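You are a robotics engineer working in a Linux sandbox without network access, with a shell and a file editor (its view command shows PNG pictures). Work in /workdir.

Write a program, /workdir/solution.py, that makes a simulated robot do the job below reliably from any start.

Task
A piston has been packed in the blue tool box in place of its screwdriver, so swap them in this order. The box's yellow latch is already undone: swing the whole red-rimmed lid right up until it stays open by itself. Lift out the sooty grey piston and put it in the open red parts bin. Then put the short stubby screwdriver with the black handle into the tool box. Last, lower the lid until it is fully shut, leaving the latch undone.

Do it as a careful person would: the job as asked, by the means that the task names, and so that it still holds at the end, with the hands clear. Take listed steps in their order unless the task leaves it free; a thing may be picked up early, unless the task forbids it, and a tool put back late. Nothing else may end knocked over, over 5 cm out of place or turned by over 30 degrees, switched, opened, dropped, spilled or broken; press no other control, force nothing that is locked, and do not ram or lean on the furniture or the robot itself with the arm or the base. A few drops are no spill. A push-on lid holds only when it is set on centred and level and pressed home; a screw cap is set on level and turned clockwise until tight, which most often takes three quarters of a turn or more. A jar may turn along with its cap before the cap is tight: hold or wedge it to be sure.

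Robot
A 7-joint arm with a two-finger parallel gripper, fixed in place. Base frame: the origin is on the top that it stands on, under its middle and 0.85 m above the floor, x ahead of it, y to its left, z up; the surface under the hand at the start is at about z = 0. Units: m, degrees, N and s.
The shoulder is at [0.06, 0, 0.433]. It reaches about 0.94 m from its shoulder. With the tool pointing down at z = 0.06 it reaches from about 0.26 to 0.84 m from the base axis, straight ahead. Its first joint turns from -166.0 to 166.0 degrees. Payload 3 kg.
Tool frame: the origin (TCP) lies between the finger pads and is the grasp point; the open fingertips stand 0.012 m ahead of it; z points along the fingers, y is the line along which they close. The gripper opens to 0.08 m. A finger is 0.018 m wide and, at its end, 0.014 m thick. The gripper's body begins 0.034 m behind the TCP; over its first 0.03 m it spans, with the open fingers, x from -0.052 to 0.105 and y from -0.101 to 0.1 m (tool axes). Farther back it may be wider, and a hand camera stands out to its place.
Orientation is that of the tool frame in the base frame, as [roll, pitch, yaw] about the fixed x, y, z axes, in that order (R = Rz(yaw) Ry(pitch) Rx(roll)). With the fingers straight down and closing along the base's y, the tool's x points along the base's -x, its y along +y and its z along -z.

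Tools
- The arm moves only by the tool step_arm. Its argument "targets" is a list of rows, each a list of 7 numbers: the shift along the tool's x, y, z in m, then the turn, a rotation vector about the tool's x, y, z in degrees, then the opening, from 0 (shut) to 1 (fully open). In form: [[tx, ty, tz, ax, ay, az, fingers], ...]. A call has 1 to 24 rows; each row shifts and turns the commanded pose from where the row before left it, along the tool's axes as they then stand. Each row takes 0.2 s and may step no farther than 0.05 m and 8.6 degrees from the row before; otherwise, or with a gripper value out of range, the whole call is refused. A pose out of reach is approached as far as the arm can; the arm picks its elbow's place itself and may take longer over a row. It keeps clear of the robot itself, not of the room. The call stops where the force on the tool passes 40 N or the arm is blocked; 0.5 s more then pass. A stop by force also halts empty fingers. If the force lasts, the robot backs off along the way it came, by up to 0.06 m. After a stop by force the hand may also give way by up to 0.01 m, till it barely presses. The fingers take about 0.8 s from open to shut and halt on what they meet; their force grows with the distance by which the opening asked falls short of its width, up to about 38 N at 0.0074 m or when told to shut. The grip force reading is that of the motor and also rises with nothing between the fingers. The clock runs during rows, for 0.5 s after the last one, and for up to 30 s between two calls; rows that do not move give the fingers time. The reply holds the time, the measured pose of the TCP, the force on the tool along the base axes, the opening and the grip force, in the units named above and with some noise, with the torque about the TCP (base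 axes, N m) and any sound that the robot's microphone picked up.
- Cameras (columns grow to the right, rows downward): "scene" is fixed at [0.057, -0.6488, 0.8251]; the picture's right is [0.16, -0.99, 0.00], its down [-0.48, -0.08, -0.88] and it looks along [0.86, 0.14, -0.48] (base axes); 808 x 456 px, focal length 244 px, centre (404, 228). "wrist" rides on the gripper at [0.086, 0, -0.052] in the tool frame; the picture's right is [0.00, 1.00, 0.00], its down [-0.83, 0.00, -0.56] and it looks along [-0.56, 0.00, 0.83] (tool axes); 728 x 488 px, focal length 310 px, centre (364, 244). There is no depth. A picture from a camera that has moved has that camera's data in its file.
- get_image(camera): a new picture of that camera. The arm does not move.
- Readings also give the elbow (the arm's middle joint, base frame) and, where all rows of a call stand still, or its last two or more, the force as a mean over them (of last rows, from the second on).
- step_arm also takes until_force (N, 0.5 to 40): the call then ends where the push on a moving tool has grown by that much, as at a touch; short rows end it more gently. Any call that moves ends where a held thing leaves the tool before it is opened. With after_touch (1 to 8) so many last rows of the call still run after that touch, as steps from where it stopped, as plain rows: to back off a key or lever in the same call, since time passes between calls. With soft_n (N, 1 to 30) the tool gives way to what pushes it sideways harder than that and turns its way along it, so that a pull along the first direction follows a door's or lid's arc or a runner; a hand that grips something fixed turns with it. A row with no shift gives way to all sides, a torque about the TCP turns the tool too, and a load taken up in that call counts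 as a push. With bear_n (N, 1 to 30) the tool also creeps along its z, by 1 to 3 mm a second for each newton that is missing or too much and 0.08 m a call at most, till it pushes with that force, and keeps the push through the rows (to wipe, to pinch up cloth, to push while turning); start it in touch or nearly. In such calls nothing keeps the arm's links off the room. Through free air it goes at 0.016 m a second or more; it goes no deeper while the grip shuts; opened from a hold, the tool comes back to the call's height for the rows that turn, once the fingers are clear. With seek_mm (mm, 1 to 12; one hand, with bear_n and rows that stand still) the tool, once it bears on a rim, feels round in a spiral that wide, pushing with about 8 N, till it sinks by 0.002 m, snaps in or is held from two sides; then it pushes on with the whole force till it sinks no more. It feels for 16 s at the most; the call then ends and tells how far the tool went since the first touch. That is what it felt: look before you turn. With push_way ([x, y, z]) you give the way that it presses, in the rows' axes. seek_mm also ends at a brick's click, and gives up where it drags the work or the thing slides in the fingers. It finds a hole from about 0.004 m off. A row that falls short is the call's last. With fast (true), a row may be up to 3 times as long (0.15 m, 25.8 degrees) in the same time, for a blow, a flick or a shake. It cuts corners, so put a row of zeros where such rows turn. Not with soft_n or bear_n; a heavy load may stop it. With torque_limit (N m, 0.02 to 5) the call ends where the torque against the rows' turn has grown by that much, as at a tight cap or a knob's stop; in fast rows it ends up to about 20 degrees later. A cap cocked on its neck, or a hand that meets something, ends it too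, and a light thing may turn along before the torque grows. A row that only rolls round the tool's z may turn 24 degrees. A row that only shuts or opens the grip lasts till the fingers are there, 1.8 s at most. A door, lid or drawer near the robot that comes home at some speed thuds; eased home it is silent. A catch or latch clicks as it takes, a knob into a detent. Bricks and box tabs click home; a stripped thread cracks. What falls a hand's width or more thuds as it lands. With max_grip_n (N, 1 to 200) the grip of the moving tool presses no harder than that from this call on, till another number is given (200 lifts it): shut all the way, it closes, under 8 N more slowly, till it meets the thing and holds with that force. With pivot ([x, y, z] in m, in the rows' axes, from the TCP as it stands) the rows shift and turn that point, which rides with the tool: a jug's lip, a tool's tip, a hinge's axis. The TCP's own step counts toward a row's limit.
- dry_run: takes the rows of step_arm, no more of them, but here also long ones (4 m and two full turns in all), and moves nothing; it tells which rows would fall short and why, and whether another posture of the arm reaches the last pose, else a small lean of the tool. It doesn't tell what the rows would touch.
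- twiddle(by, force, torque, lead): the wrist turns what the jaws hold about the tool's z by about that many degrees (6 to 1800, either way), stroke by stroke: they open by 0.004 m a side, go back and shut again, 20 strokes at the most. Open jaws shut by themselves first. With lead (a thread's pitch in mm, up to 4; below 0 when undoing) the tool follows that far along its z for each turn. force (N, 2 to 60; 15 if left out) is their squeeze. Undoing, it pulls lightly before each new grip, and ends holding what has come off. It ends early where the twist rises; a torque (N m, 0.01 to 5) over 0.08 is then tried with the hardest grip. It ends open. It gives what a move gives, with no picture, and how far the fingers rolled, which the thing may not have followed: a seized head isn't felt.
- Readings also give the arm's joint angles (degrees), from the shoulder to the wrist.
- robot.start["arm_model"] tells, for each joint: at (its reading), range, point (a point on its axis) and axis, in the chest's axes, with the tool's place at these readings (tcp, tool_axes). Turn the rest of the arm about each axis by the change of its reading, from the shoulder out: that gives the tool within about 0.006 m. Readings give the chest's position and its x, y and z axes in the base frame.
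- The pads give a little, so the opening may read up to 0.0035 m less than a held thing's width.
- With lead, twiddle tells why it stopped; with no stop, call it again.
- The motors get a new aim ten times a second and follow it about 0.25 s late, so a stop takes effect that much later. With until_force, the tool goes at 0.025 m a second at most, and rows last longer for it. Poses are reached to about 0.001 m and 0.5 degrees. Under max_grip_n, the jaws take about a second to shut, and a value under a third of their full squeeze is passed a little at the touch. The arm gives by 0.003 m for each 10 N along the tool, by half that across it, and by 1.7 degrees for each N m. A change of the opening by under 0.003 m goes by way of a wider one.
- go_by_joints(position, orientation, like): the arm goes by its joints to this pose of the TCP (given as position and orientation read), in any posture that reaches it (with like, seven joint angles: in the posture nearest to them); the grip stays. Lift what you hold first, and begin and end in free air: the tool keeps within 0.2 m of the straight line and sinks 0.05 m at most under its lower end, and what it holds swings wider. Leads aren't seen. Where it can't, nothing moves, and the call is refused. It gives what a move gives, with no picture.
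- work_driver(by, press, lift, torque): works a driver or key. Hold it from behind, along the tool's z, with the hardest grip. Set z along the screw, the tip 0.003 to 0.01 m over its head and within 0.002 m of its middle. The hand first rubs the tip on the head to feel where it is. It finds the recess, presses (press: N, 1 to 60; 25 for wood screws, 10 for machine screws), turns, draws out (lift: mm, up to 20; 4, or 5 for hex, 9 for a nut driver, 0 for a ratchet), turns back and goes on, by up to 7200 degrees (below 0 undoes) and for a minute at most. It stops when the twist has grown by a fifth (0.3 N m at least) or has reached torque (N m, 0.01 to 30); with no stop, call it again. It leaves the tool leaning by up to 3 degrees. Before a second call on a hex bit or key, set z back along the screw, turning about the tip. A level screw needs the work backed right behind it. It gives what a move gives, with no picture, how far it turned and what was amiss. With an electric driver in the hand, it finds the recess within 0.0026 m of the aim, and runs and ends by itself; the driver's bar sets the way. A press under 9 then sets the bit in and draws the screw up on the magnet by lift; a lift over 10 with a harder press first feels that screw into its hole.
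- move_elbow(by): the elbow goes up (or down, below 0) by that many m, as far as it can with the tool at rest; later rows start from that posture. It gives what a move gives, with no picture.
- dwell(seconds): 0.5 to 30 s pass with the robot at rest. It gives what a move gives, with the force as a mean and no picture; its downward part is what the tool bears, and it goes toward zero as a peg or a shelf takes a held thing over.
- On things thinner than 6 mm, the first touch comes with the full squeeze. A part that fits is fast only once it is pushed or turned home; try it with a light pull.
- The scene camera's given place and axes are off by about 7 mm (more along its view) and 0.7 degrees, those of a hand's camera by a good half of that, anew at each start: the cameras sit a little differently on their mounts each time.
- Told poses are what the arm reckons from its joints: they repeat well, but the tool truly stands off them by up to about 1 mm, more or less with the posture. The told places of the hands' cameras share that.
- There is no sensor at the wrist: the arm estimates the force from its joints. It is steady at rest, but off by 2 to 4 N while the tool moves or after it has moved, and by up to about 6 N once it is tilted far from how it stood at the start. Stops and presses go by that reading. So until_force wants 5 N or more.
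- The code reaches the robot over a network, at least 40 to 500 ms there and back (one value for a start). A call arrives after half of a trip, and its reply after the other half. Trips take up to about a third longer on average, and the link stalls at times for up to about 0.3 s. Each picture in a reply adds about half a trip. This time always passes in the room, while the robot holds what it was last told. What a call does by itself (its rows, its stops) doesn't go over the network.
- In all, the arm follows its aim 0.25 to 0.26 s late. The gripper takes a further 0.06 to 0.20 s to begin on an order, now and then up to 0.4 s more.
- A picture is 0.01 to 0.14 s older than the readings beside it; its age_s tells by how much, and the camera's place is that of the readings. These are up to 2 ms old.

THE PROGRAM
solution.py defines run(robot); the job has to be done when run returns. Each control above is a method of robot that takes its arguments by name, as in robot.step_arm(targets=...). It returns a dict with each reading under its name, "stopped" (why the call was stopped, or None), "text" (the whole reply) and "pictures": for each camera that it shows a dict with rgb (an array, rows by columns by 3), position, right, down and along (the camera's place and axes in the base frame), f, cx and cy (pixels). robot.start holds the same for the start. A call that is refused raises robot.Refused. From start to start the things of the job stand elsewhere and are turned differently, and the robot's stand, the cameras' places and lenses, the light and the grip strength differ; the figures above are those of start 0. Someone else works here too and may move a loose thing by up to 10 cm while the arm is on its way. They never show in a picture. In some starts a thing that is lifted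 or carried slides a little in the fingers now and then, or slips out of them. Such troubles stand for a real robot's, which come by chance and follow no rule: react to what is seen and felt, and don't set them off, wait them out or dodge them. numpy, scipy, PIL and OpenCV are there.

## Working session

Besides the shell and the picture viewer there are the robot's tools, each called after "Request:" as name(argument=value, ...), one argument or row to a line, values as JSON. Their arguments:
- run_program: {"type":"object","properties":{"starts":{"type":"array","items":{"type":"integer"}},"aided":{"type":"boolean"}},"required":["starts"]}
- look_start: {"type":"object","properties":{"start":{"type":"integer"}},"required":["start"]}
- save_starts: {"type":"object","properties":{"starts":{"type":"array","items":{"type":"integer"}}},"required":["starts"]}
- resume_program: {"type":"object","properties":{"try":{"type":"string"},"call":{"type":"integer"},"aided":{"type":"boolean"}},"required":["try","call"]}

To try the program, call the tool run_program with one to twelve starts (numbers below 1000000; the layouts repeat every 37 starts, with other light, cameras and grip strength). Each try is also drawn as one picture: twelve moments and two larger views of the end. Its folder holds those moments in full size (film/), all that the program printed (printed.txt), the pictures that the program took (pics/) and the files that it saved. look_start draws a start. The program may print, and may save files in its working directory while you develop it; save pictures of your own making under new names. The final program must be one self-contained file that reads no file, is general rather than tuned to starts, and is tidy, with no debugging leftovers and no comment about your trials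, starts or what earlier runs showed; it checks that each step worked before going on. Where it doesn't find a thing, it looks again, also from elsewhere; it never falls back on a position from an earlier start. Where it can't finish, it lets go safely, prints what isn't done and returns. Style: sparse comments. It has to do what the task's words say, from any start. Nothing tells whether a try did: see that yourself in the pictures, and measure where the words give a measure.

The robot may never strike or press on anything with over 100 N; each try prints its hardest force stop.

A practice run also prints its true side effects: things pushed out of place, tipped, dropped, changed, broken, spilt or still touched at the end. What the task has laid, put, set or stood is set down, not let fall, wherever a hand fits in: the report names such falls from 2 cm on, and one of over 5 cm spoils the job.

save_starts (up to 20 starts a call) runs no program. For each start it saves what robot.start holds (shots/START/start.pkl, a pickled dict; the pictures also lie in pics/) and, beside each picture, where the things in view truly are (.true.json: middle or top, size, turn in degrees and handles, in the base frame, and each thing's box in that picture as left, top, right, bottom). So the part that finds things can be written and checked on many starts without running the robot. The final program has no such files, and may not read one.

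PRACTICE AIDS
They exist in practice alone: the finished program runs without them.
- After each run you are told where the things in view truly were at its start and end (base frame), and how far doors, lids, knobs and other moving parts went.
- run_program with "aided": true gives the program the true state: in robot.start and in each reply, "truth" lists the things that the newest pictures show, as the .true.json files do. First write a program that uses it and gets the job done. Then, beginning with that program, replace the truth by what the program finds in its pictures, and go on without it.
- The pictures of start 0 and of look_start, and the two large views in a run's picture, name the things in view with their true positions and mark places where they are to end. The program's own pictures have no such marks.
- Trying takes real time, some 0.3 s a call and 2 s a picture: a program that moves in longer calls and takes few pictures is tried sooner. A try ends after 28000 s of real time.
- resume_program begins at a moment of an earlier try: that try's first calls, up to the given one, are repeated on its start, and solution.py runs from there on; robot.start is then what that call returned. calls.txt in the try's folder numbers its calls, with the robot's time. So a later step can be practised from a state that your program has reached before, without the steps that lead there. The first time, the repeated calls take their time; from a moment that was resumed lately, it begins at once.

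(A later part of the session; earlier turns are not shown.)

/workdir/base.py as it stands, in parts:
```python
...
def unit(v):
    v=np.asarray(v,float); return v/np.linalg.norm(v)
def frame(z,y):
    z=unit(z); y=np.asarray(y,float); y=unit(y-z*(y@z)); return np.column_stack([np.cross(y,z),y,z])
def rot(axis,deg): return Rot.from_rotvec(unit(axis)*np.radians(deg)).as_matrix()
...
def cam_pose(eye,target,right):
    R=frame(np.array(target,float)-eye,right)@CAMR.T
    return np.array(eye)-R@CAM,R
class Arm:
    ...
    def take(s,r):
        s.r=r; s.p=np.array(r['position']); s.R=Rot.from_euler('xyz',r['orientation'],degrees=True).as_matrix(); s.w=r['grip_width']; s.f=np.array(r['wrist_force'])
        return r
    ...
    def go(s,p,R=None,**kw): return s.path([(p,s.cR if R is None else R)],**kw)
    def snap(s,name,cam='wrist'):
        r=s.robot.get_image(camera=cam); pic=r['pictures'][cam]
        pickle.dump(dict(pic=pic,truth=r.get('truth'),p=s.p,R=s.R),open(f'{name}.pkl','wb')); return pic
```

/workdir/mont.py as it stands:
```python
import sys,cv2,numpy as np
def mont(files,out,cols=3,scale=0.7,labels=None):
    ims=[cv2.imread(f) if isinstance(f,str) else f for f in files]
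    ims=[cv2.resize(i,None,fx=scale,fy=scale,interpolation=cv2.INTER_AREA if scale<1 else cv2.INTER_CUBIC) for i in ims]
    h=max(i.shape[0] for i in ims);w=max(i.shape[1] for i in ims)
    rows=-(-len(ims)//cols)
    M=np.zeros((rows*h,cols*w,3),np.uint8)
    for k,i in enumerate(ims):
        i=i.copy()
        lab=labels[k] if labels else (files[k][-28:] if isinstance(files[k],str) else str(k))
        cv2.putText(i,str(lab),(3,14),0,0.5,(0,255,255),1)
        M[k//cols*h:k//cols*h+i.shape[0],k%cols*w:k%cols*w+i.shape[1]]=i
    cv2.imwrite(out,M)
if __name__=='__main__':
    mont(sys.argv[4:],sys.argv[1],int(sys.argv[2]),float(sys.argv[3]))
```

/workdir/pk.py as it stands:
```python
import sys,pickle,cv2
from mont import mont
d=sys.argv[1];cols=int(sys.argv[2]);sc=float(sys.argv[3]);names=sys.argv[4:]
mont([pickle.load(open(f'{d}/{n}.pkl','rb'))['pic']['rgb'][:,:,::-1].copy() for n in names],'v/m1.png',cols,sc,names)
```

View /workdir/v/m1.png

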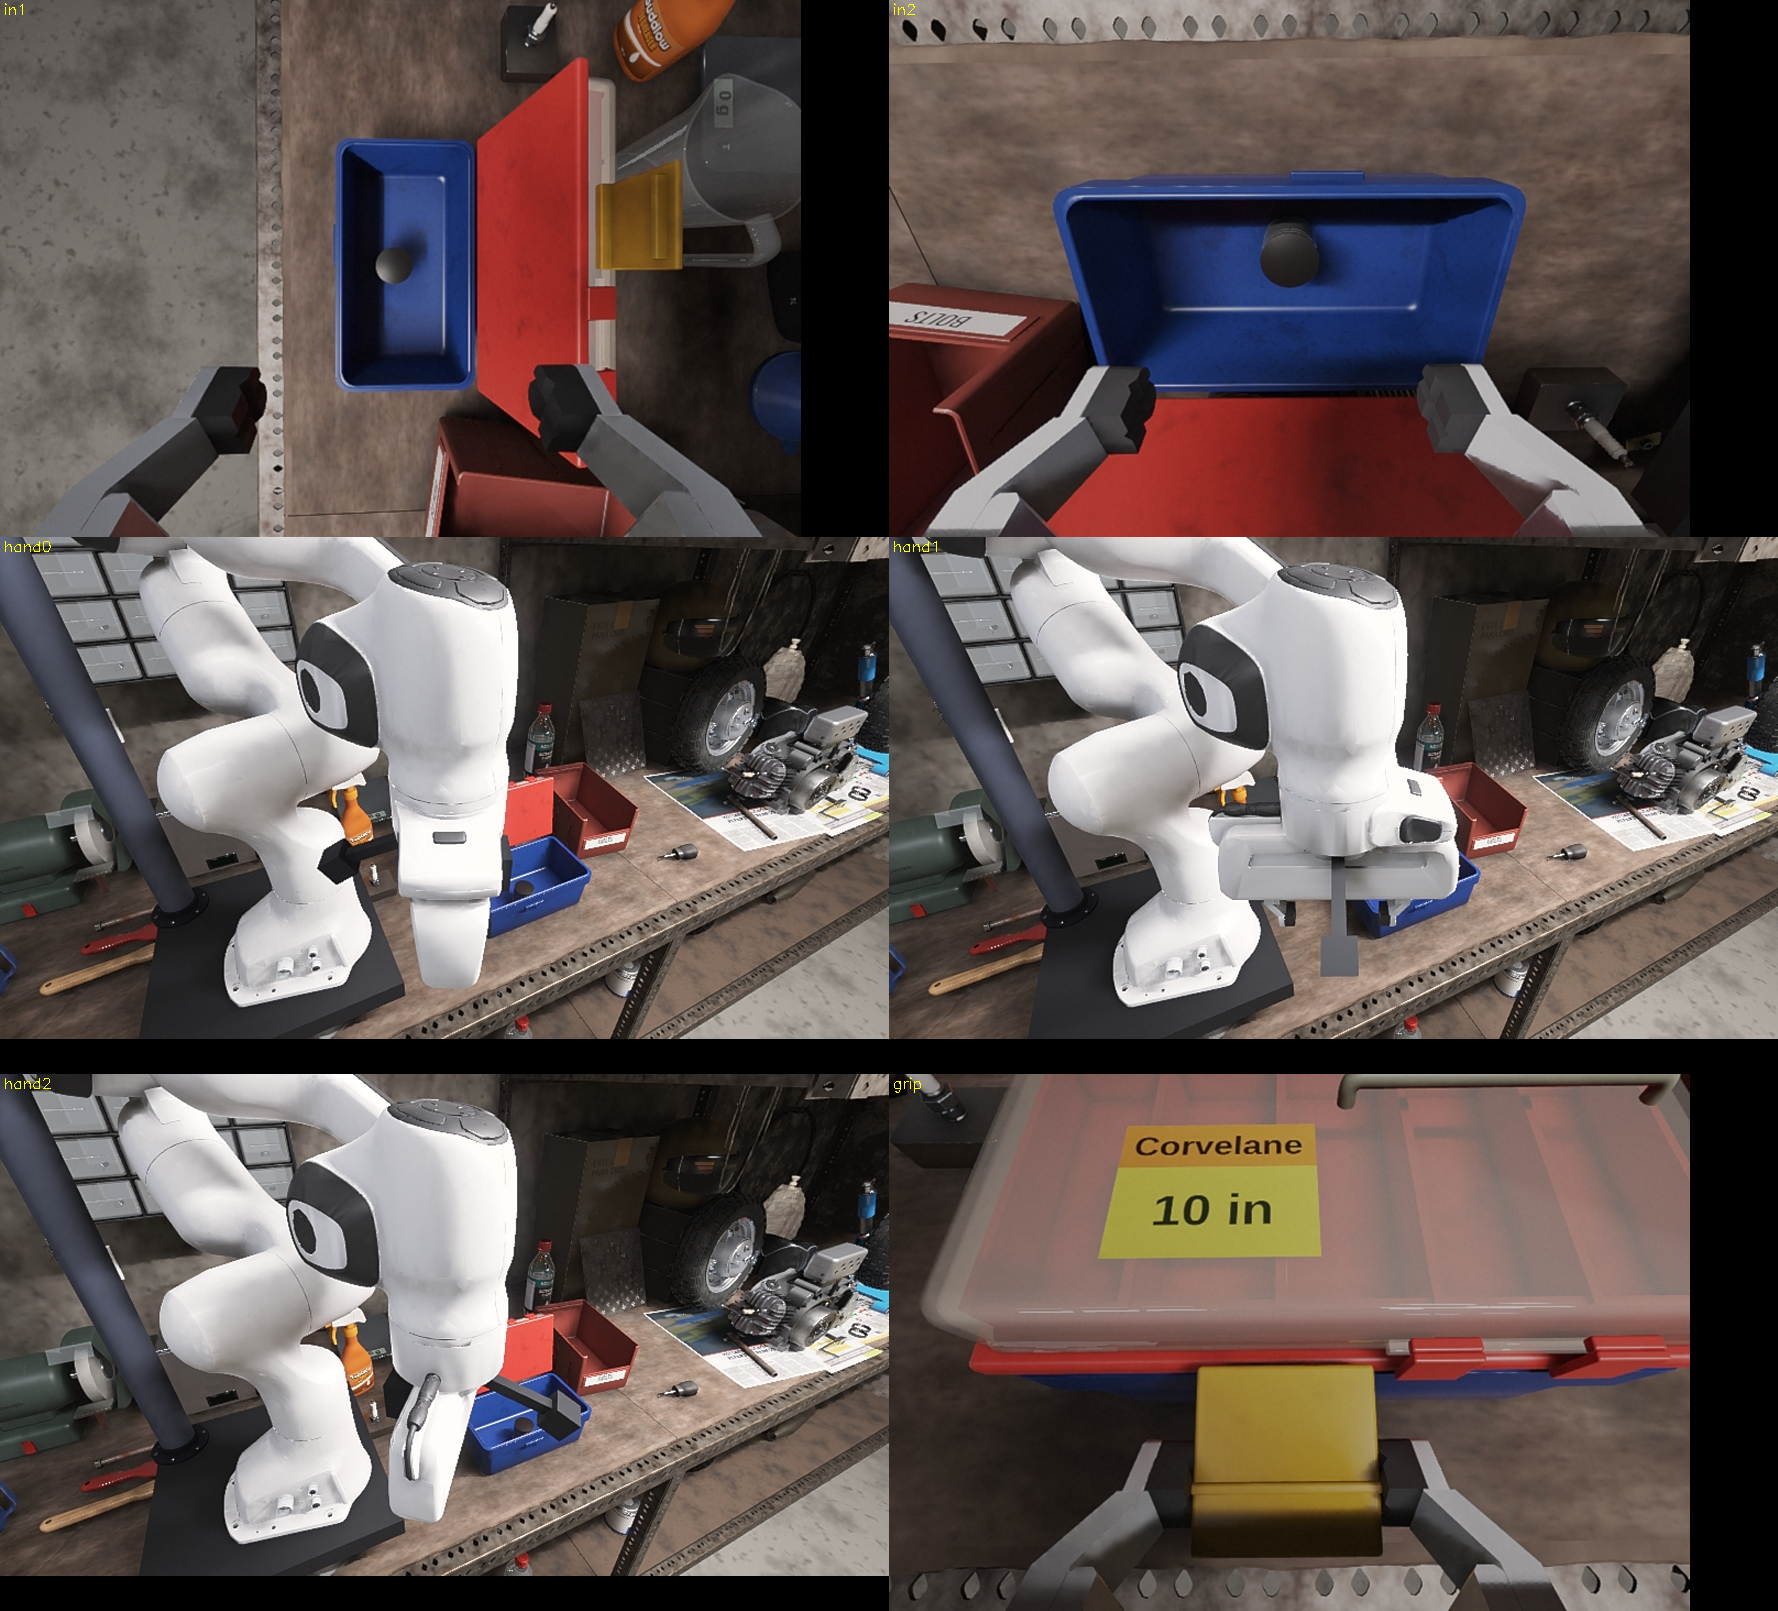

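```bash
cd /workdir; cat base.py > solution.py; cat >> solution.py <<'E'
def run(robot):
    a=Arm(robot)
    a.go([0.5,-0.1,0.35])
    a.go(*cam_pose([0.72,0.1,0.36],[0.72,0.15,0],[0,1,0])); a.snap('bin0')
    a.go(*cam_pose([0.55,0.1,0.30],[0.72,0.15,0.06],[0,1,0])); a.snap('bin1')
    a.go(*cam_pose([0.70,-0.12,0.25],[0.72,0.1,0.06],[-1,0,0])); a.snap('bin2')
    a.go(*cam_pose([0.72,0.1,0.3],[0.72,0.15,0.0],[-1,0,0])); a.snap('bin3')
    a.go([0.75,-0.08,0.22],frame([0.2,0,-1],[0,1,0]))
    a.go([0.85,-0.05,0.07],frame([0.3,0,-1],[0,1,0])); a.snap('sd0')
    a.go([0.83,-0.08,0.15],frame([0.3,0,-1],[0,1,0]))
    a.go([0.83,-0.08,0.15],frame([0.3,0,-1],[-1,0.26,0]))
    a.go([0.85,-0.05,0.06],frame([0.3,0,-1],[-1,0.26,0])); a.snap('sd1')
    a.go([0.7,-0.2,0.3],frame([0,0,-1],[0,1,0]))
    a.go([0.95,-0.2,0.3]); print(a.r['text'])
    a.cp,a.cR=a.p,a.R
    a.go([0.4,-0.2,0.4])
    S=robot.start['pictures']['scene']
    E=np.array(S['position']); r=np.array(S['right'])
    d=unit(np.array(S['along'])+[0,0,0.4]+0.3*r); p=E+0.36*d
    z=unit([0,0,-1]-d*(-d[2]))
    for k,an in enumerate([0,90,180,270]):
        R=frame(z,rot(z,an)@d)
        try:
            a.take(robot.go_by_joints(position=list(p+0.06*z),orientation=list(Rot.from_matrix(R).as_euler('xyz',degrees=True))))
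        except robot.Refused as e: print(e); continue
        a.snap(f'hand{k}','scene')
E
```

```text
(no output)
```

Request:
run_program(
  starts=[25],
  aided=true,
)

```text
start 25: the program ran to its end; ended at 48 s after 27 calls; force stops 0; side effects: none; picture: runs/006_start25/film.png
truly, at the start (base frame, m): tool box lid middle [0.45, 0.004, 0.096], turned to -0.0 degrees (shut 0.0, open 100.0); stubby screwdriver middle [0.859, -0.043, 0.017], turned 165.0 degrees; yellow latch middle [0.429, -0.093, 0.102], turned to 79.8 degrees (shut 0.0, open 80.0); left red clip middle [0.474, -0.066, 0.104], turned to -0.0 degrees (shut 0.0, open 80.0); right red clip middle [0.524, -0.066, 0.104], turned to -0.0 degrees (shut 0.0, open 80.0)
truly, at the end (base frame, m): tool box lid middle [0.45, 0.004, 0.096], turned to -0.0 degrees (shut 0.0, open 100.0); stubby screwdriver middle [0.859, -0.043, 0.017], turned 165.0 degrees
truly, parts that move: tool box lid turns from 0 (shut) to 100 (open) degrees: -0 at the start, -0 to -0 on the way, -0 at the end; yellow latch turns from 0 (shut) to 80 (open) degrees: 79.8 at the start, 79.8 to 79.8 on the way, 79.8 at the end; left red clip turns from 0 (shut) to 80 (open) degrees: -0 at the start, -0 to -0 on the way, -0 at the end; right red clip turns from 0 (shut) to 80 (open) degrees: -0 at the start, -0 to -0 on the way, -0 at the end; clear organiser cover turns from 0 (shut) to 85 (open) degrees: -0 at the start, -0 to -0 on the way, -0 at the end
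at [ 0.5005 -0.0999  0.35  ] err [ 0.0005  0.0001 -0.    ] 0.1 f [ 0.4 -0.4  1.5] w 0.0799 [12.8, -11.1, -25.6, 142.9, -6.6, 47.3, -8.1] []
at [0.7411 0.0949 0.2764] err [-0.0208 -0.0177  0.0069] 3.0 f [0.7 1.1 3.7] w 0.0799 [7.4, 71.6, -9.6, 24.6, 17.5, 115.0, 2.6] []
at [0.6162 0.0979 0.2514] err [-0.02   -0.0174  0.0007] 3.1 f [0.  2.8 0.3] w 0.0799 [16.1, 16.6, -6.8, 127.4, 16.1, 32.2, -9.2] []
at [ 0.6868 -0.0407  0.2272] err [-0.0195 -0.0171  0.0051] 2.6 f [-1.7  2.1 -0.6] w 0.0799 [-12.4, 28.3, 6.8, 112.8, 19.7, 36.5, -109.7] []
at [0.7016 0.1386 0.2211] err [-0.0184 -0.0177  0.0043] 2.9 f [ 1.8 -2.   2.3] w 0.0799 [28.9, 37.8, -13.2, 97.5, -21.0, 53.1, -57.1] []
at [ 0.7308 -0.098   0.2282] err [-0.0192 -0.018   0.0082] 2.8 f [-1.3 -0.9 -0.3] w 0.0799 [6.7, 33.5, -15.3, 108.4, 20.9, 26.3, -22.7] []
at [ 0.8378 -0.0704  0.0823] err [-0.0122 -0.0204  0.0123] 2.5 f [-1.   0.8 -0.8] w 0.0799 [3.4, 65.8, -10.2, 74.5, 22.2, 22.2, -18.3] []
at [ 0.8133 -0.0991  0.1616] err [-0.0167 -0.0191  0.0116] 3.1 f [-1.2  1.5 -0.4] w 0.0799 [2.7, 51.9, -11.2, 88.0, 24.2, 22.5, -23.5] []
at [ 0.8143 -0.099   0.1625] err [-0.0157 -0.019   0.0125] 3.0 f [-0.5  0.4  2.3] w 0.0799 [-10.0, 51.0, 2.7, 88.7, 0.0, 20.9, -83.3] []
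at [ 0.8382 -0.0705  0.073 ] err [-0.0118 -0.0205  0.013 ] 2.9 f [-0.9 -0.2  2.2] w 0.0799 [-5.6, 66.4, 0.5, 74.4, 1.8, 19.8, -81.5] []
at [ 0.6758 -0.2165  0.3069] err [-0.0242 -0.0165  0.0069] 2.8 f [ 0.1  0.  -0.1] w 0.0799 [-0.6, 25.7, -20.8, 104.6, 12.1, 49.0, -26.6] []
at [ 0.8421 -0.2178  0.3145] err [-0.1079 -0.0178  0.0145] 2.7 f [0.6 0.5 0. ] w 0.0799 [-11.2, 68.2, -15.0, 28.5, 14.0, 81.5, -18.0] []
clock: 29.8
position: [0.8421, -0.2178, 0.3145]
orientation: [-179.2, 2.6, 179.7]
wrist_force: [0.6, 0.5, 0.0]
wrist_torque: [-0.03, -0.02, -0.06]
grip_width: 0.0799
grip_force: 0.1
joint angles: [-11.2, 68.2, -15.0, 28.5, 14.0, 81.5, -18.0]
elbow: [0.3731, -0.084, 0.476]
out of reach, approached as far as the arm can: row 5 (row 5: the arm is stretched; short by 0.012 m and 0.0 degrees)
joints allow a turn about the tool's z of: [140.0, -190.0]
chest position: [0.0001, -0.0, 0.433]
chest axes: [[1.0, 0.0, 0.0], [0.0, 1.0, 0.0], [0.0, 0.0, 1.0]]
at [ 0.3996 -0.1991  0.3993] err [-0.0004  0.0009 -0.0007] 0.4 f [0.4 0.1 0.9] w 0.0799 [-3.7, -29.5, -26.4, 150.9, -14.8, 53.8, -18.7] []
```

```bash
cd /workdir; cat > handv.py <<'E'
import pickle,cv2,numpy as np
from mont import mont
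def proj(pic,P):
    d=P-np.array(pic['position']);z=d@np.array(pic['along'])
    return np.stack([pic['cx']+pic['f']*(d@np.array(pic['right']))/z,pic['cy']+pic['f']*(d@np.array(pic['down']))/z],-1)
ims=[]
for k in range(4):
    d=pickle.load(open(f'runs/006_start25/hand{k}.pkl','rb'));pic=d['pic']
    s=0.0004
    u,v=np.meshgrid(np.arange(-.14,.14,s),np.arange(-.26,.03,s))
    ax=0 if k%2==0 else 1
    P=d['p']+u[...,None]*d['R'][:,ax]+v[...,None]*d['R'][:,2]
    q=(proj(pic,P)-.5).astype(np.float32)
    im=cv2.remap(pic['rgb'][:,:,::-1].copy(),q[...,0],q[...,1],cv2.INTER_CUBIC)
    im=(255*(im/255.)**0.7).astype(np.uint8)
    for x in np.arange(-14,15,2):
        c=int((x/100+.14)/s);im[::4,min(c,im.shape[1]-1)]=(0,255,0);cv2.putText(im,str(x),(c,im.shape[0]-5),0,.4,(0,255,255))
    for x in np.arange(-26,3,2):
        c=int((x/100+.26)/s);im[c,::4]=(0,255,0);cv2.putText(im,str(x),(2,c),0,.4,(0,255,255))
    ims.append(im); print(d['R'].T@(pic['position']-d['p']))
mont(ims,'v/m2.png',2,1)
E
python handv.py; python pk.py runs/006_start25 2 1 bin0 bin1 bin2 bin3 sd0 sd1
```

```text
[-0.00114943 -0.35968168 -0.06143537]
[-0.36050841  0.00059622 -0.06040901]
[ 0.00062981  0.35992108 -0.05956836]
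[ 3.60368298e-01  7.99366016e-05 -6.09316289e-02]
```

View /workdir/v/m2.png

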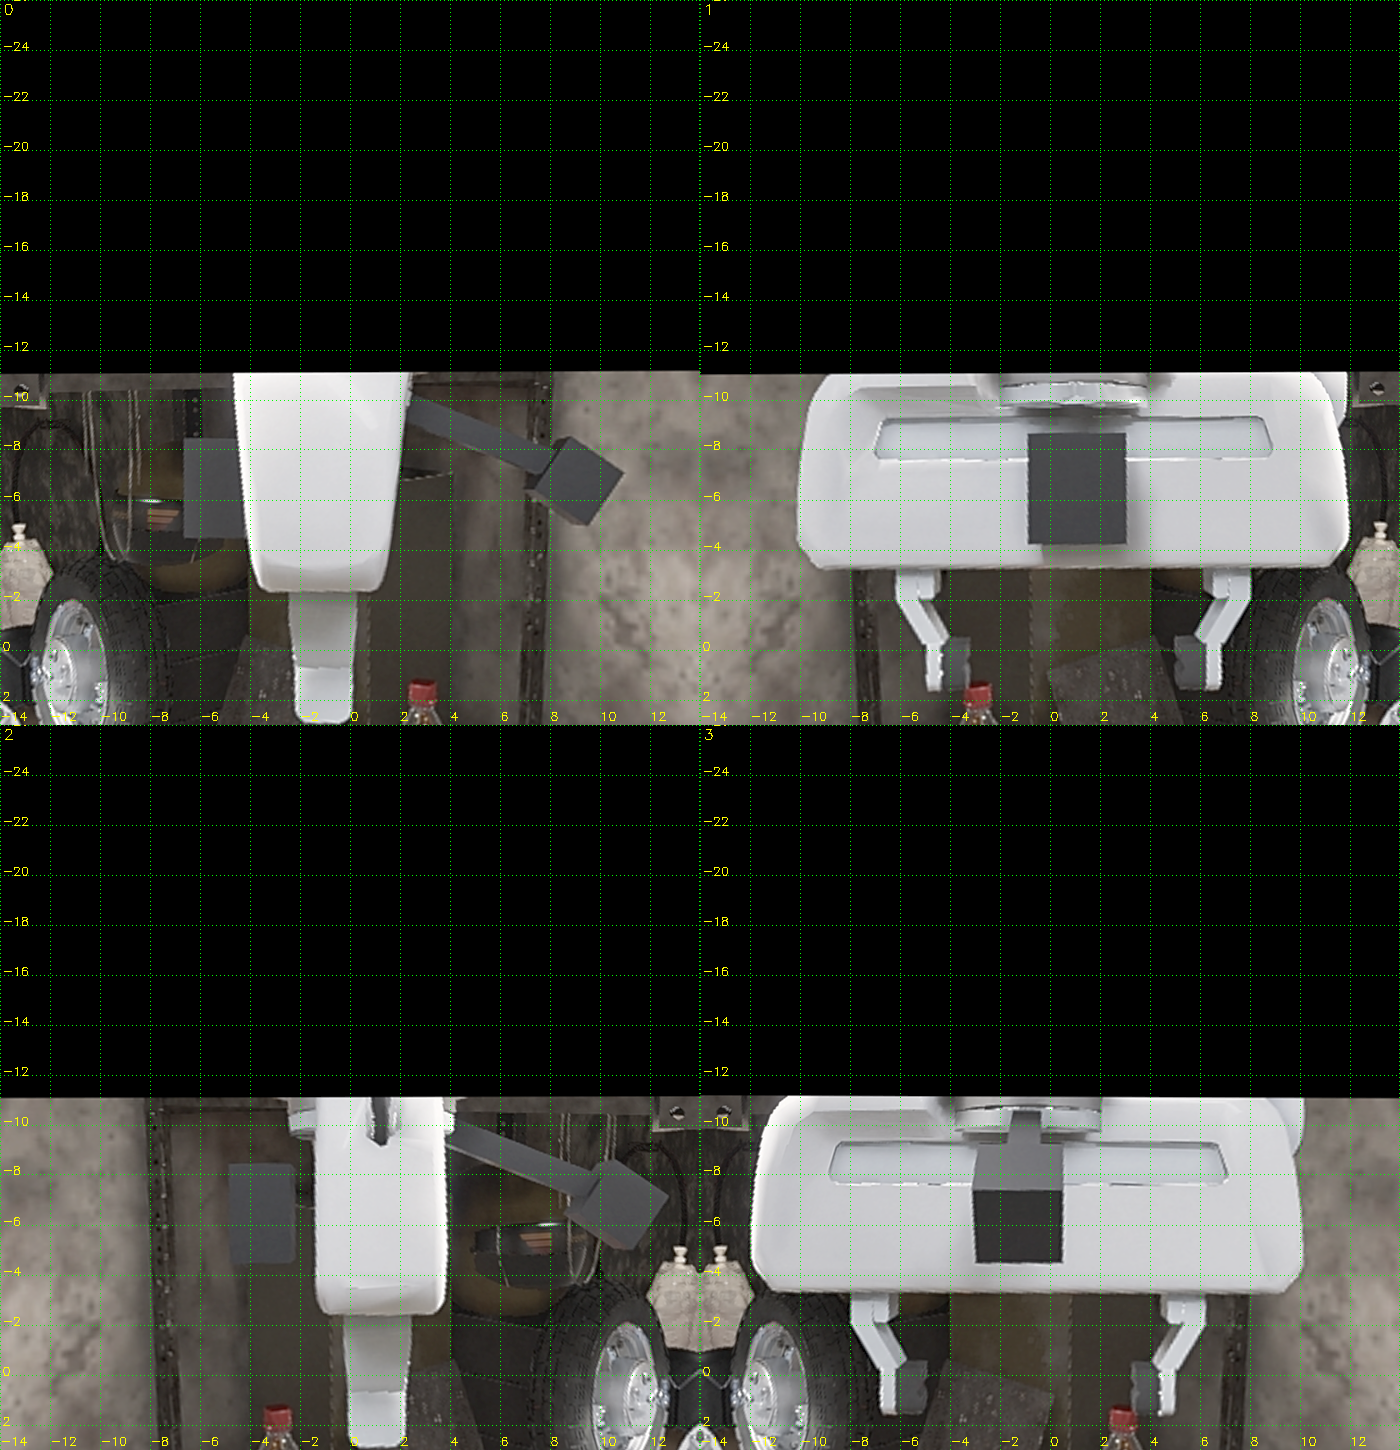

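View /workdir/v/m1.png

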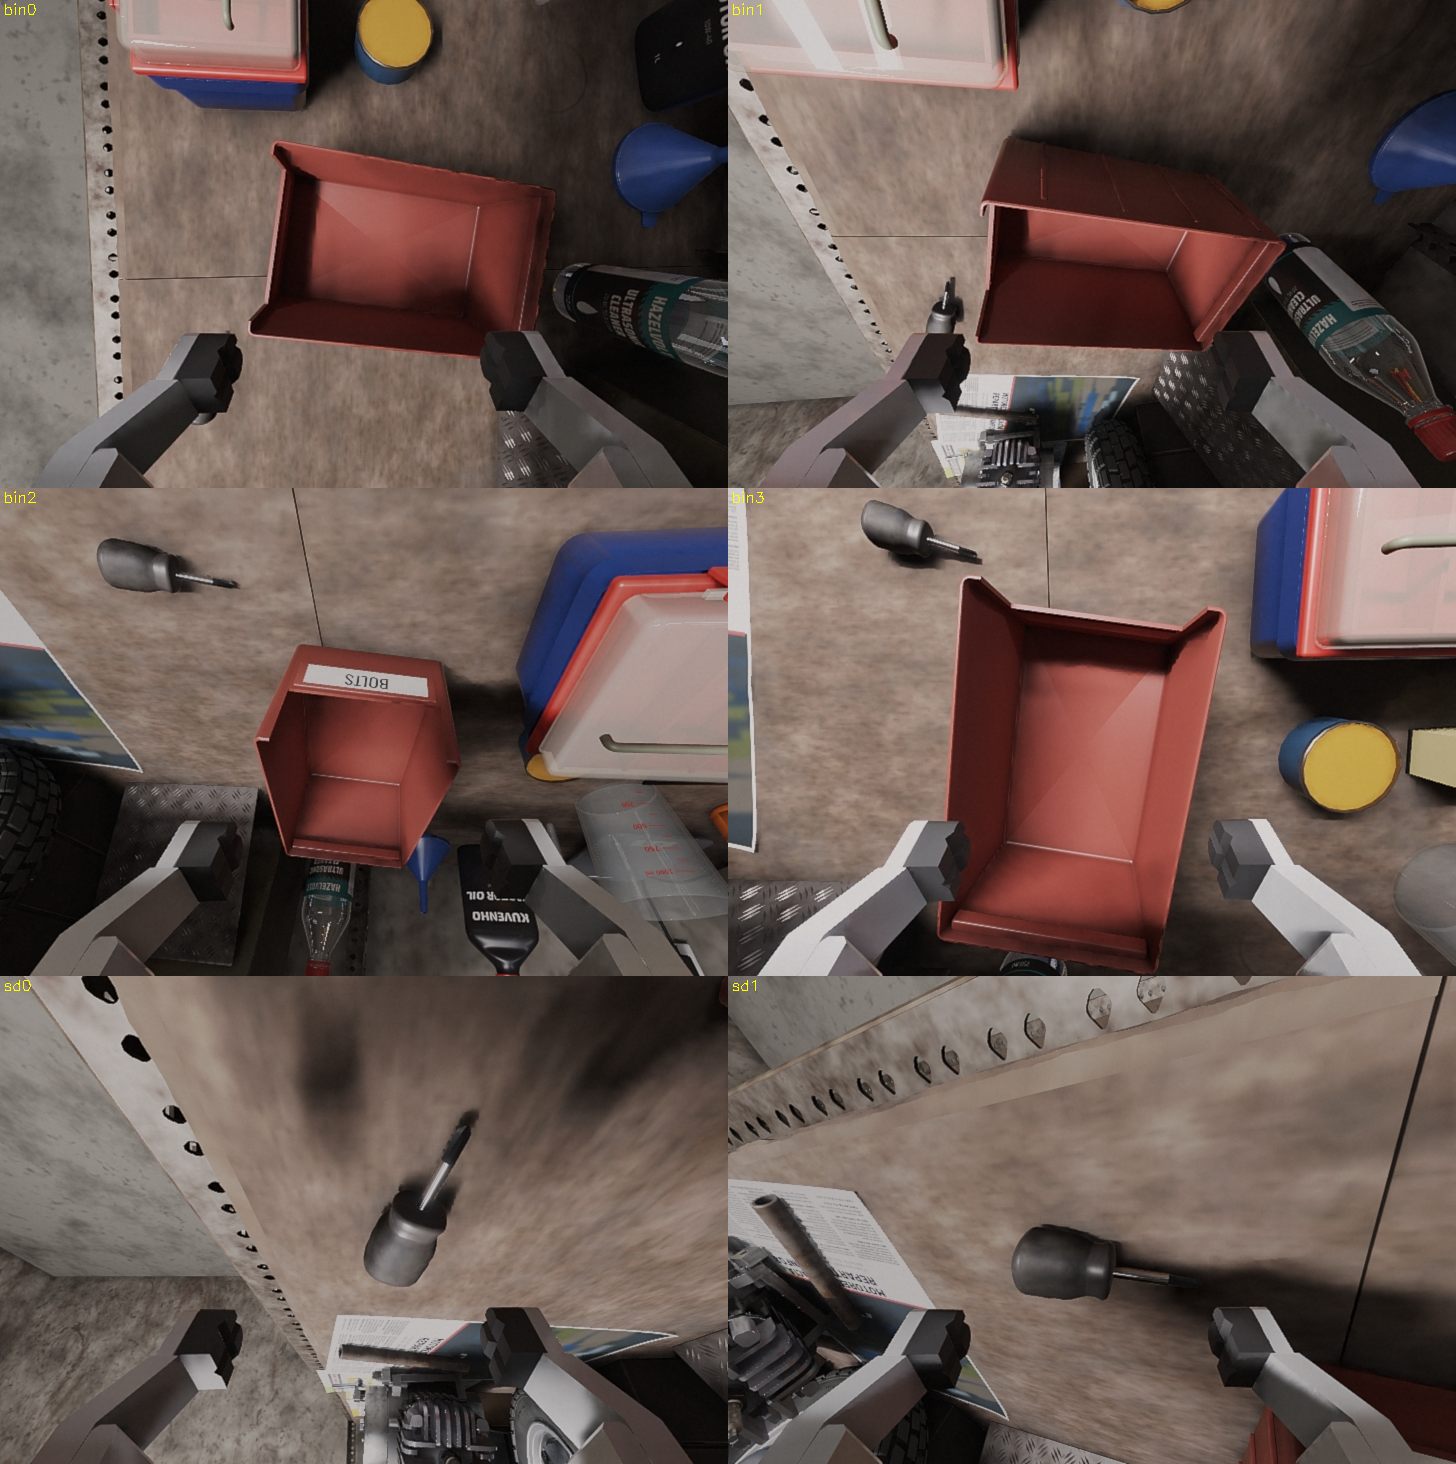

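```bash
cd /workdir; mkdir -p src; cat > src/a_geom.py <<'E'
"""Swap the piston in the tool box for the stubby screwdriver."""
import itertools

import cv2
import numpy as np
from scipy.optimize import least_squares
from scipy.spatial.transform import Rotation

X, Y, Z = np.eye(3)
DOWN = np.diag([-1.0, 1.0, -1.0])
FULL_OPENING = 0.08


class Failed(Exception):
    pass


# ---------------------------------------------------------------- geometry

def norm(v):
    return np.linalg.norm(v, axis=-1)


def unit(v):
    v = np.asarray(v, float)
    return v / np.maximum(norm(v), 1e-9)[..., None]


def dot(a, b):
    return (a * b).sum(-1)


def wrap(degrees):
    return (degrees + 180) % 360 - 180


def heading(v):
    return np.degrees(np.arctan2(v[..., 1], v[..., 0]))


def angle_about(axis, a, b):
    return np.degrees(np.arctan2(dot(np.cross(a, b), axis), dot(a, b)))


def turn(rotvec):
    return Rotation.from_rotvec(np.radians(rotvec)).as_matrix()


def rotvec(matrix):
    return np.degrees(Rotation.from_matrix(matrix).as_rotvec())


def pose(place=(0, 0, 0), axes=np.eye(3)):
    place, axes = np.asarray(place, float), np.asarray(axes, float)
    T = np.zeros(np.broadcast_shapes(place.shape[:-1], axes.shape[:-2]) + (4, 4))
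    T[..., :3, :3], T[..., :3, 3], T[..., 3, 3] = axes, place, 1
    return T


def flat(x, y, yaw, z=0.0):
    c, s = np.cos(np.radians(yaw)), np.sin(np.radians(yaw))
    return np.array([[c, -s, 0, x], [s, c, 0, y], [0, 0, 1, z], [0, 0, 0, 1.0]])


def at(T):
    return T[..., :3, 3]


def shifted(T, by):
    return pose(at(T) + by, T[..., :3, :3])


def apply(T, points):
    return np.asarray(points) @ np.swapaxes(T[..., :3, :3], -1, -2) + (at(T) if T.ndim == 2 else at(T)[:, None])


def inv(T):
    return np.linalg.inv(T)


def hand_axes(yaw, lean=(0, 0, 0)):
    """Fingers down, spun by yaw, then leant by a level rotation vector."""
    return turn(lean) @ turn(np.multiply.outer(yaw, Z)) @ DOWN


def yaw_and_lean(T):
    along = T[:3, 2]
    lean = unit(np.cross(-Z, along)) * np.degrees(np.arccos(np.clip(-along[2], -1, 1)))
    return heading(-turn(-lean) @ T[:3, 0]), lean


# ---------------------------------------------------------------- the arm

SHOULDER = np.array([0.06, 0.0, 0.433])
UPPER_ARM, FOREARM, ELBOW_OFFSET, WRIST_OFFSET, HAND_LENGTH = 0.316, 0.384, 0.0825, 0.088, 0.207
JOINT_LOW = np.array([-164, -99, -164, 6, -164, -33, -209])
JOINT_HIGH = np.array([164, 99, 164, 174, 164, 179, 119])


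class Posture:
    """Elbow-up inverse kinematics for a stack of tool poses."""

    def __init__(self, T, swivel=0.0):
        T = T.reshape(-1, 4, 4)
        upper, lower = np.hypot(UPPER_ARM, ELBOW_OFFSET), np.hypot(FOREARM, ELBOW_OFFSET)
        swivel = np.radians(np.broadcast_to(swivel, len(T)))[:, None]
        tool = T[:, :3, 2]
        flange = at(T) - HAND_LENGTH * tool
        forearm = unit(flange - SHOULDER)
        for _ in range(8):
            out = unit(forearm - tool * dot(forearm, tool)[:, None])
            wrist = flange - WRIST_OFFSET * out
            span = norm(wrist - SHOULDER)[:, None]
            line = (wrist - SHOULDER) / span
            level = unit(np.cross(Z, line))
            elbow_axis = level * np.cos(swivel) + np.cross(line, level) * np.sin(swivel)
            up = np.cross(line, elbow_axis)
            bend = np.arccos(np.clip((lower**2 + span**2 - upper**2) / (2 * lower * span), -1, 1))
            bend += np.arctan2(ELBOW_OFFSET, FOREARM)
            forearm = line * np.cos(bend) - up * np.sin(bend)
        rise = np.arccos(np.clip((upper**2 + span**2 - lower**2) / (2 * upper * span), -1, 1))
        rise += np.arctan2(ELBOW_OFFSET, UPPER_ARM)
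        upper_arm = line * np.cos(rise) + up * np.sin(rise)
        shoulder_axis = unit(np.cross(Z, upper_arm))
        shoulder_axis *= np.where(dot(shoulder_axis, level) < 0, -1, 1)[:, None]
        self.wrist, self.forearm, self.wrist_axis = wrist, forearm, np.cross(out, tool)
        self.joints = np.stack([
            angle_about(Z, Y, shoulder_axis), angle_about(shoulder_axis, Z, upper_arm),
            angle_about(upper_arm, shoulder_axis, elbow_axis), angle_about(elbow_axis, upper_arm, forearm) % 360,
            angle_about(forearm, elbow_axis, self.wrist_axis), angle_about(self.wrist_axis, forearm, tool),
            wrap(angle_about(tool, self.wrist_axis, T[:, :3, 1]) + 45) - 45], 1)
        self.slack = upper + lower - span[:, 0]
        self.joint_room = np.minimum(self.joints - JOINT_LOW, JOINT_HIGH - self.joints).min(1)
        self.reached = (self.slack > 0.004) & (self.joint_room > 4) & (self.joints[:, 5] > 8)


E
cat > src/b_arm.py <<'E'
class Arm:
    """Turns absolute tool poses into the robot's relative rows."""

    def __init__(self, robot):
        self.robot = robot
        self.read(robot.start)
        self.aim = self.pose
        self.fingers = 0.0 if robot.start["grip_force"] > 3 else min(1.0, self.width / FULL_OPENING)

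    def read(self, reply):
        self.reply = reply
        self.pose = pose(reply["position"], Rotation.from_euler("xyz", reply["orientation"], degrees=True).as_matrix())
        self.width = reply["grip_width"]
        self.force = np.array(reply["wrist_force"])
        self.joints = np.array(reply["joint angles"])

    def follow(self, poses, step=0.04, spin=8.0, **options):
        """Go through the poses; False if the arm stopped or fell short."""
        rows, ends, last = [], [], self.aim
        for goal in poses:
            shift, twist = at(goal) - at(last), rotvec(last[:3, :3].T @ goal[:3, :3])
            count = int(max(1, np.ceil(norm(shift) / step), np.ceil(norm(twist) / spin)))
            for _ in range(count):
                rows.append([*(shift / count @ last[:3, :3]).tolist(), *(twist / count).tolist(), float(self.fingers)])
                last = pose(at(last) + shift / count, last[:3, :3] @ turn(twist / count))
                ends.append(last)
        for first in range(0, len(rows), 24):
            self.read(self.robot.step_arm(targets=rows[first:first + 24], **options))
            self.aim = ends[first:first + 24][-1]
            miss = inv(self.aim) @ self.pose
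            if (self.reply["stopped"] or "out of reach" in self.reply["text"]
                    or norm(at(miss)) > 0.012 or norm(rotvec(miss[:3, :3])) > 5):
                self.aim = self.pose
                return False
        return True

    def move(self, goal, **options):
        return self.follow([goal], **options)

    def grip(self, opening, **options):
        self.fingers = float(np.clip(opening / FULL_OPENING, 0, 1))
        self.follow([self.aim, self.aim], **options)

    def sweep(self, goal):
        """Poses on a straight way to the goal, spinning the way that the last joint allows."""
        (yaw0, lean0), (yaw1, lean1) = yaw_and_lean(self.aim), yaw_and_lean(goal)
        bearing0, bearing1 = heading(at(self.aim) - SHOULDER), heading(at(goal) - SHOULDER)
        near0, near1 = bearing0 - self.joints[6], bearing1 - Posture(goal).joints[0, 6]
        yaw0, yaw1 = near0 + wrap(yaw0 - near0), near1 + wrap(yaw1 - near1)
        shift = at(goal) - at(self.aim)
        count = int(max(norm(shift) / 0.038, (abs(yaw1 - yaw0) + norm(lean1 - lean0)) / 7.9)) + 1
        t = np.arange(1, count + 1) / count
        return pose(at(self.aim) + np.outer(t, shift),
                    hand_axes(yaw0 + t * (yaw1 - yaw0), lean0 + np.outer(t, lean1 - lean0)))

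    def set_elbow(self, swivel=0.0, within=4.0):
        wanted = Posture(self.aim, swivel).joints[0]
        if np.abs(wanted - self.joints).max() < within:
            return
        angles = Rotation.from_matrix(self.aim[:3, :3]).as_euler("xyz", degrees=True)
        try:
            self.read(self.robot.go_by_joints(position=at(self.aim).tolist(), orientation=angles.tolist(),
                                              like=wanted.tolist()))
        except self.robot.Refused:
            return
        if self.reply["stopped"]:
            self.aim = self.pose


E
cat src/a_geom.py src/b_arm.py > solution.py; python - <<'E'
from solution import *
import pickle
for s in (0,1,30):
    d=pickle.load(open(f'shots/{s}/start.pkl','rb'))
    T=pose(d['position'],Rotation.from_euler('xyz',d['orientation'],degrees=True).as_matrix())
    best=min(np.arange(-30,30,.1),key=lambda sw:np.abs(Posture(T,sw).joints[0]-d['joint angles']).max())
    print(best,Posture(T,best).joints.round(1),d['joint angles'])
for bx in (.45,.6):
  for t0 in (45,55):
    B=flat(bx,0,0); H=pose([0,.073,.089])
    G=pose([-.021,-.1,.101],hand_axes(90,[t0,0,0]))
    T=np.array([B@H@pose(axes=turn([-a,0,0]))@inv(H)@G for a in np.linspace(0,98,5)])
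    print(bx,t0,Posture(T).joints.round(0).tolist())
E
cat >> solution.py <<'E'
import pickle
def run(robot):
    a=Arm(robot); log=open('log.txt','w')
    def snap(name):
        r=robot.get_image(camera='wrist'); pickle.dump(dict(pic=r['pictures']['wrist'],truth=r.get('truth'),T=a.pose,w=a.width),open(name+'.pkl','wb'))
        print(name,a.reply['clock'],(at(a.pose)-at(a.aim)).round(4),a.joints,Posture(a.aim).joints[0].round(),file=log)
    def go(T):
        if not a.follow(a.sweep(T)): print('FAIL',a.reply['text'],file=log)
    L=[t for t in robot.start['truth'] if t['name']=='tool box lid'][0]
    B=flat(*L['centre'][:2],heading(-np.array(L['axis'])))@flat(0,-.004,0)
    b=heading(at(B)); F=flat(0,0,b); r=norm(at(B))
    go(F@pose([r,0,.36],hand_axes(0,[0,25,0]))); snap('v1')
    go(F@pose([.68,.08,.32],hand_axes(0,[0,12,0]))); snap('v2')
    go(F@pose([.75,-.02,.32],hand_axes(90,[-12,0,0]))); snap('v3')
    go(B@pose([-.02,-.04,.25],hand_axes(90,[-12,0,0]))); a.set_elbow(); snap('v4')
    H=pose([0,.073,.089]); G=pose([-.021,-.1,.101],hand_axes(90,[48,0,0]))
    arc=lambda d:B@H@pose(axes=turn([-d,0,0]))@inv(H)@G
    back=pose([0,0,-.05])
    go(arc(0)@back); a.move(arc(0),step=.015); a.grip(0,max_grip_n=12)
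    print(a.follow([arc(d) for d in np.linspace(0,98,25)[1:]]),a.joints,a.force,a.width,file=log)
    a.grip(.08); a.move(a.aim@back)
    go(B@pose([0,0,.3],hand_axes(90,[-20,0,0]))); snap('v5')
    go(B@pose([0,-.006,.16],hand_axes(90,[-5,0,0]))); snap('v6')
    go(B@pose([0,0,.32],hand_axes(90,[-20,0,0])))
    go(arc(100)@back); snap('v7'); a.move(arc(100),step=.015); a.grip(0)
    print(a.follow([arc(d) for d in np.linspace(100,0.5,25)[1:]]),a.joints,a.force,a.width,a.reply['text'],file=log)
    a.grip(.08); a.move(a.aim@back)
E
```

```text
-0.5999999999995822 [[ 43.  -15.5   1.9 130.8   0.6  64.8  44.5]] [42.9, -15.5, 2.0, 130.8, 0.6, 64.8, 44.5]
7.30000000000053 [[-29.6 -31.2 -11.1 144.6  -6.3  66.3 -36.6]] [-29.5, -31.2, -11.1, 144.6, -6.3, 66.3, -36.6]
0.10000000000042775 [[-7.830e+01 -1.880e+01 -3.000e-01  1.453e+02 -1.000e-01  5.340e+01
  -7.850e+01]] [-78.2, -18.8, -0.4, 145.3, -0.2, 53.5, -78.5]
0.45 45 [[-28.0, 30.0, -0.0, 137.0, 52.0, 52.0, -166.0], [-15.0, 9.0, 0.0, 153.0, 42.0, 30.0, -144.0], [-5.0, -5.0, 0.0, 162.0, -10.0, 23.0, -85.0], [14.0, -6.0, 0.0, 155.0, -40.0, 46.0, -44.0], [35.0, 9.0, 0.0, 140.0, -43.0, 74.0, -26.0]]
0.45 55 [[-32.0, 35.0, -0.0, 132.0, 51.0, 63.0, -168.0], [-20.0, 12.0, 0.0, 149.0, 47.0, 41.0, -152.0], [-5.0, -5.0, 0.0, 161.0, 14.0, 25.0, -108.0], [10.0, -9.0, 0.0, 158.0, -30.0, 38.0, -55.0], [31.0, 4.0, 0.0, 144.0, -40.0, 64.0, -30.0]]
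0.6 45 [[-22.0, 42.0, -0.0, 112.0, 50.0, 59.0, -152.0], [-12.0, 25.0, -0.0, 127.0, 34.0, 38.0, -131.0], [-3.0, 15.0, 0.0, 134.0, -8.0, 32.0, -86.0], [11.0, 14.0, 0.0, 128.0, -38.0, 50.0, -52.0], [26.0, 26.0, -0.0, 114.0, -47.0, 76.0, -36.0]]
0.6 55 [[-25.0, 46.0, 0.0, 107.0, 53.0, 69.0, -154.0], [-15.0, 27.0, -0.0, 123.0, 42.0, 47.0, -139.0], [-4.0, 15.0, 0.0, 133.0, 11.0, 33.0, -104.0], [8.0, 12.0, 0.0, 130.0, -27.0, 43.0, -61.0], [23.0, 22.0, 0.0, 118.0, -43.0, 67.0, -40.0]]
```

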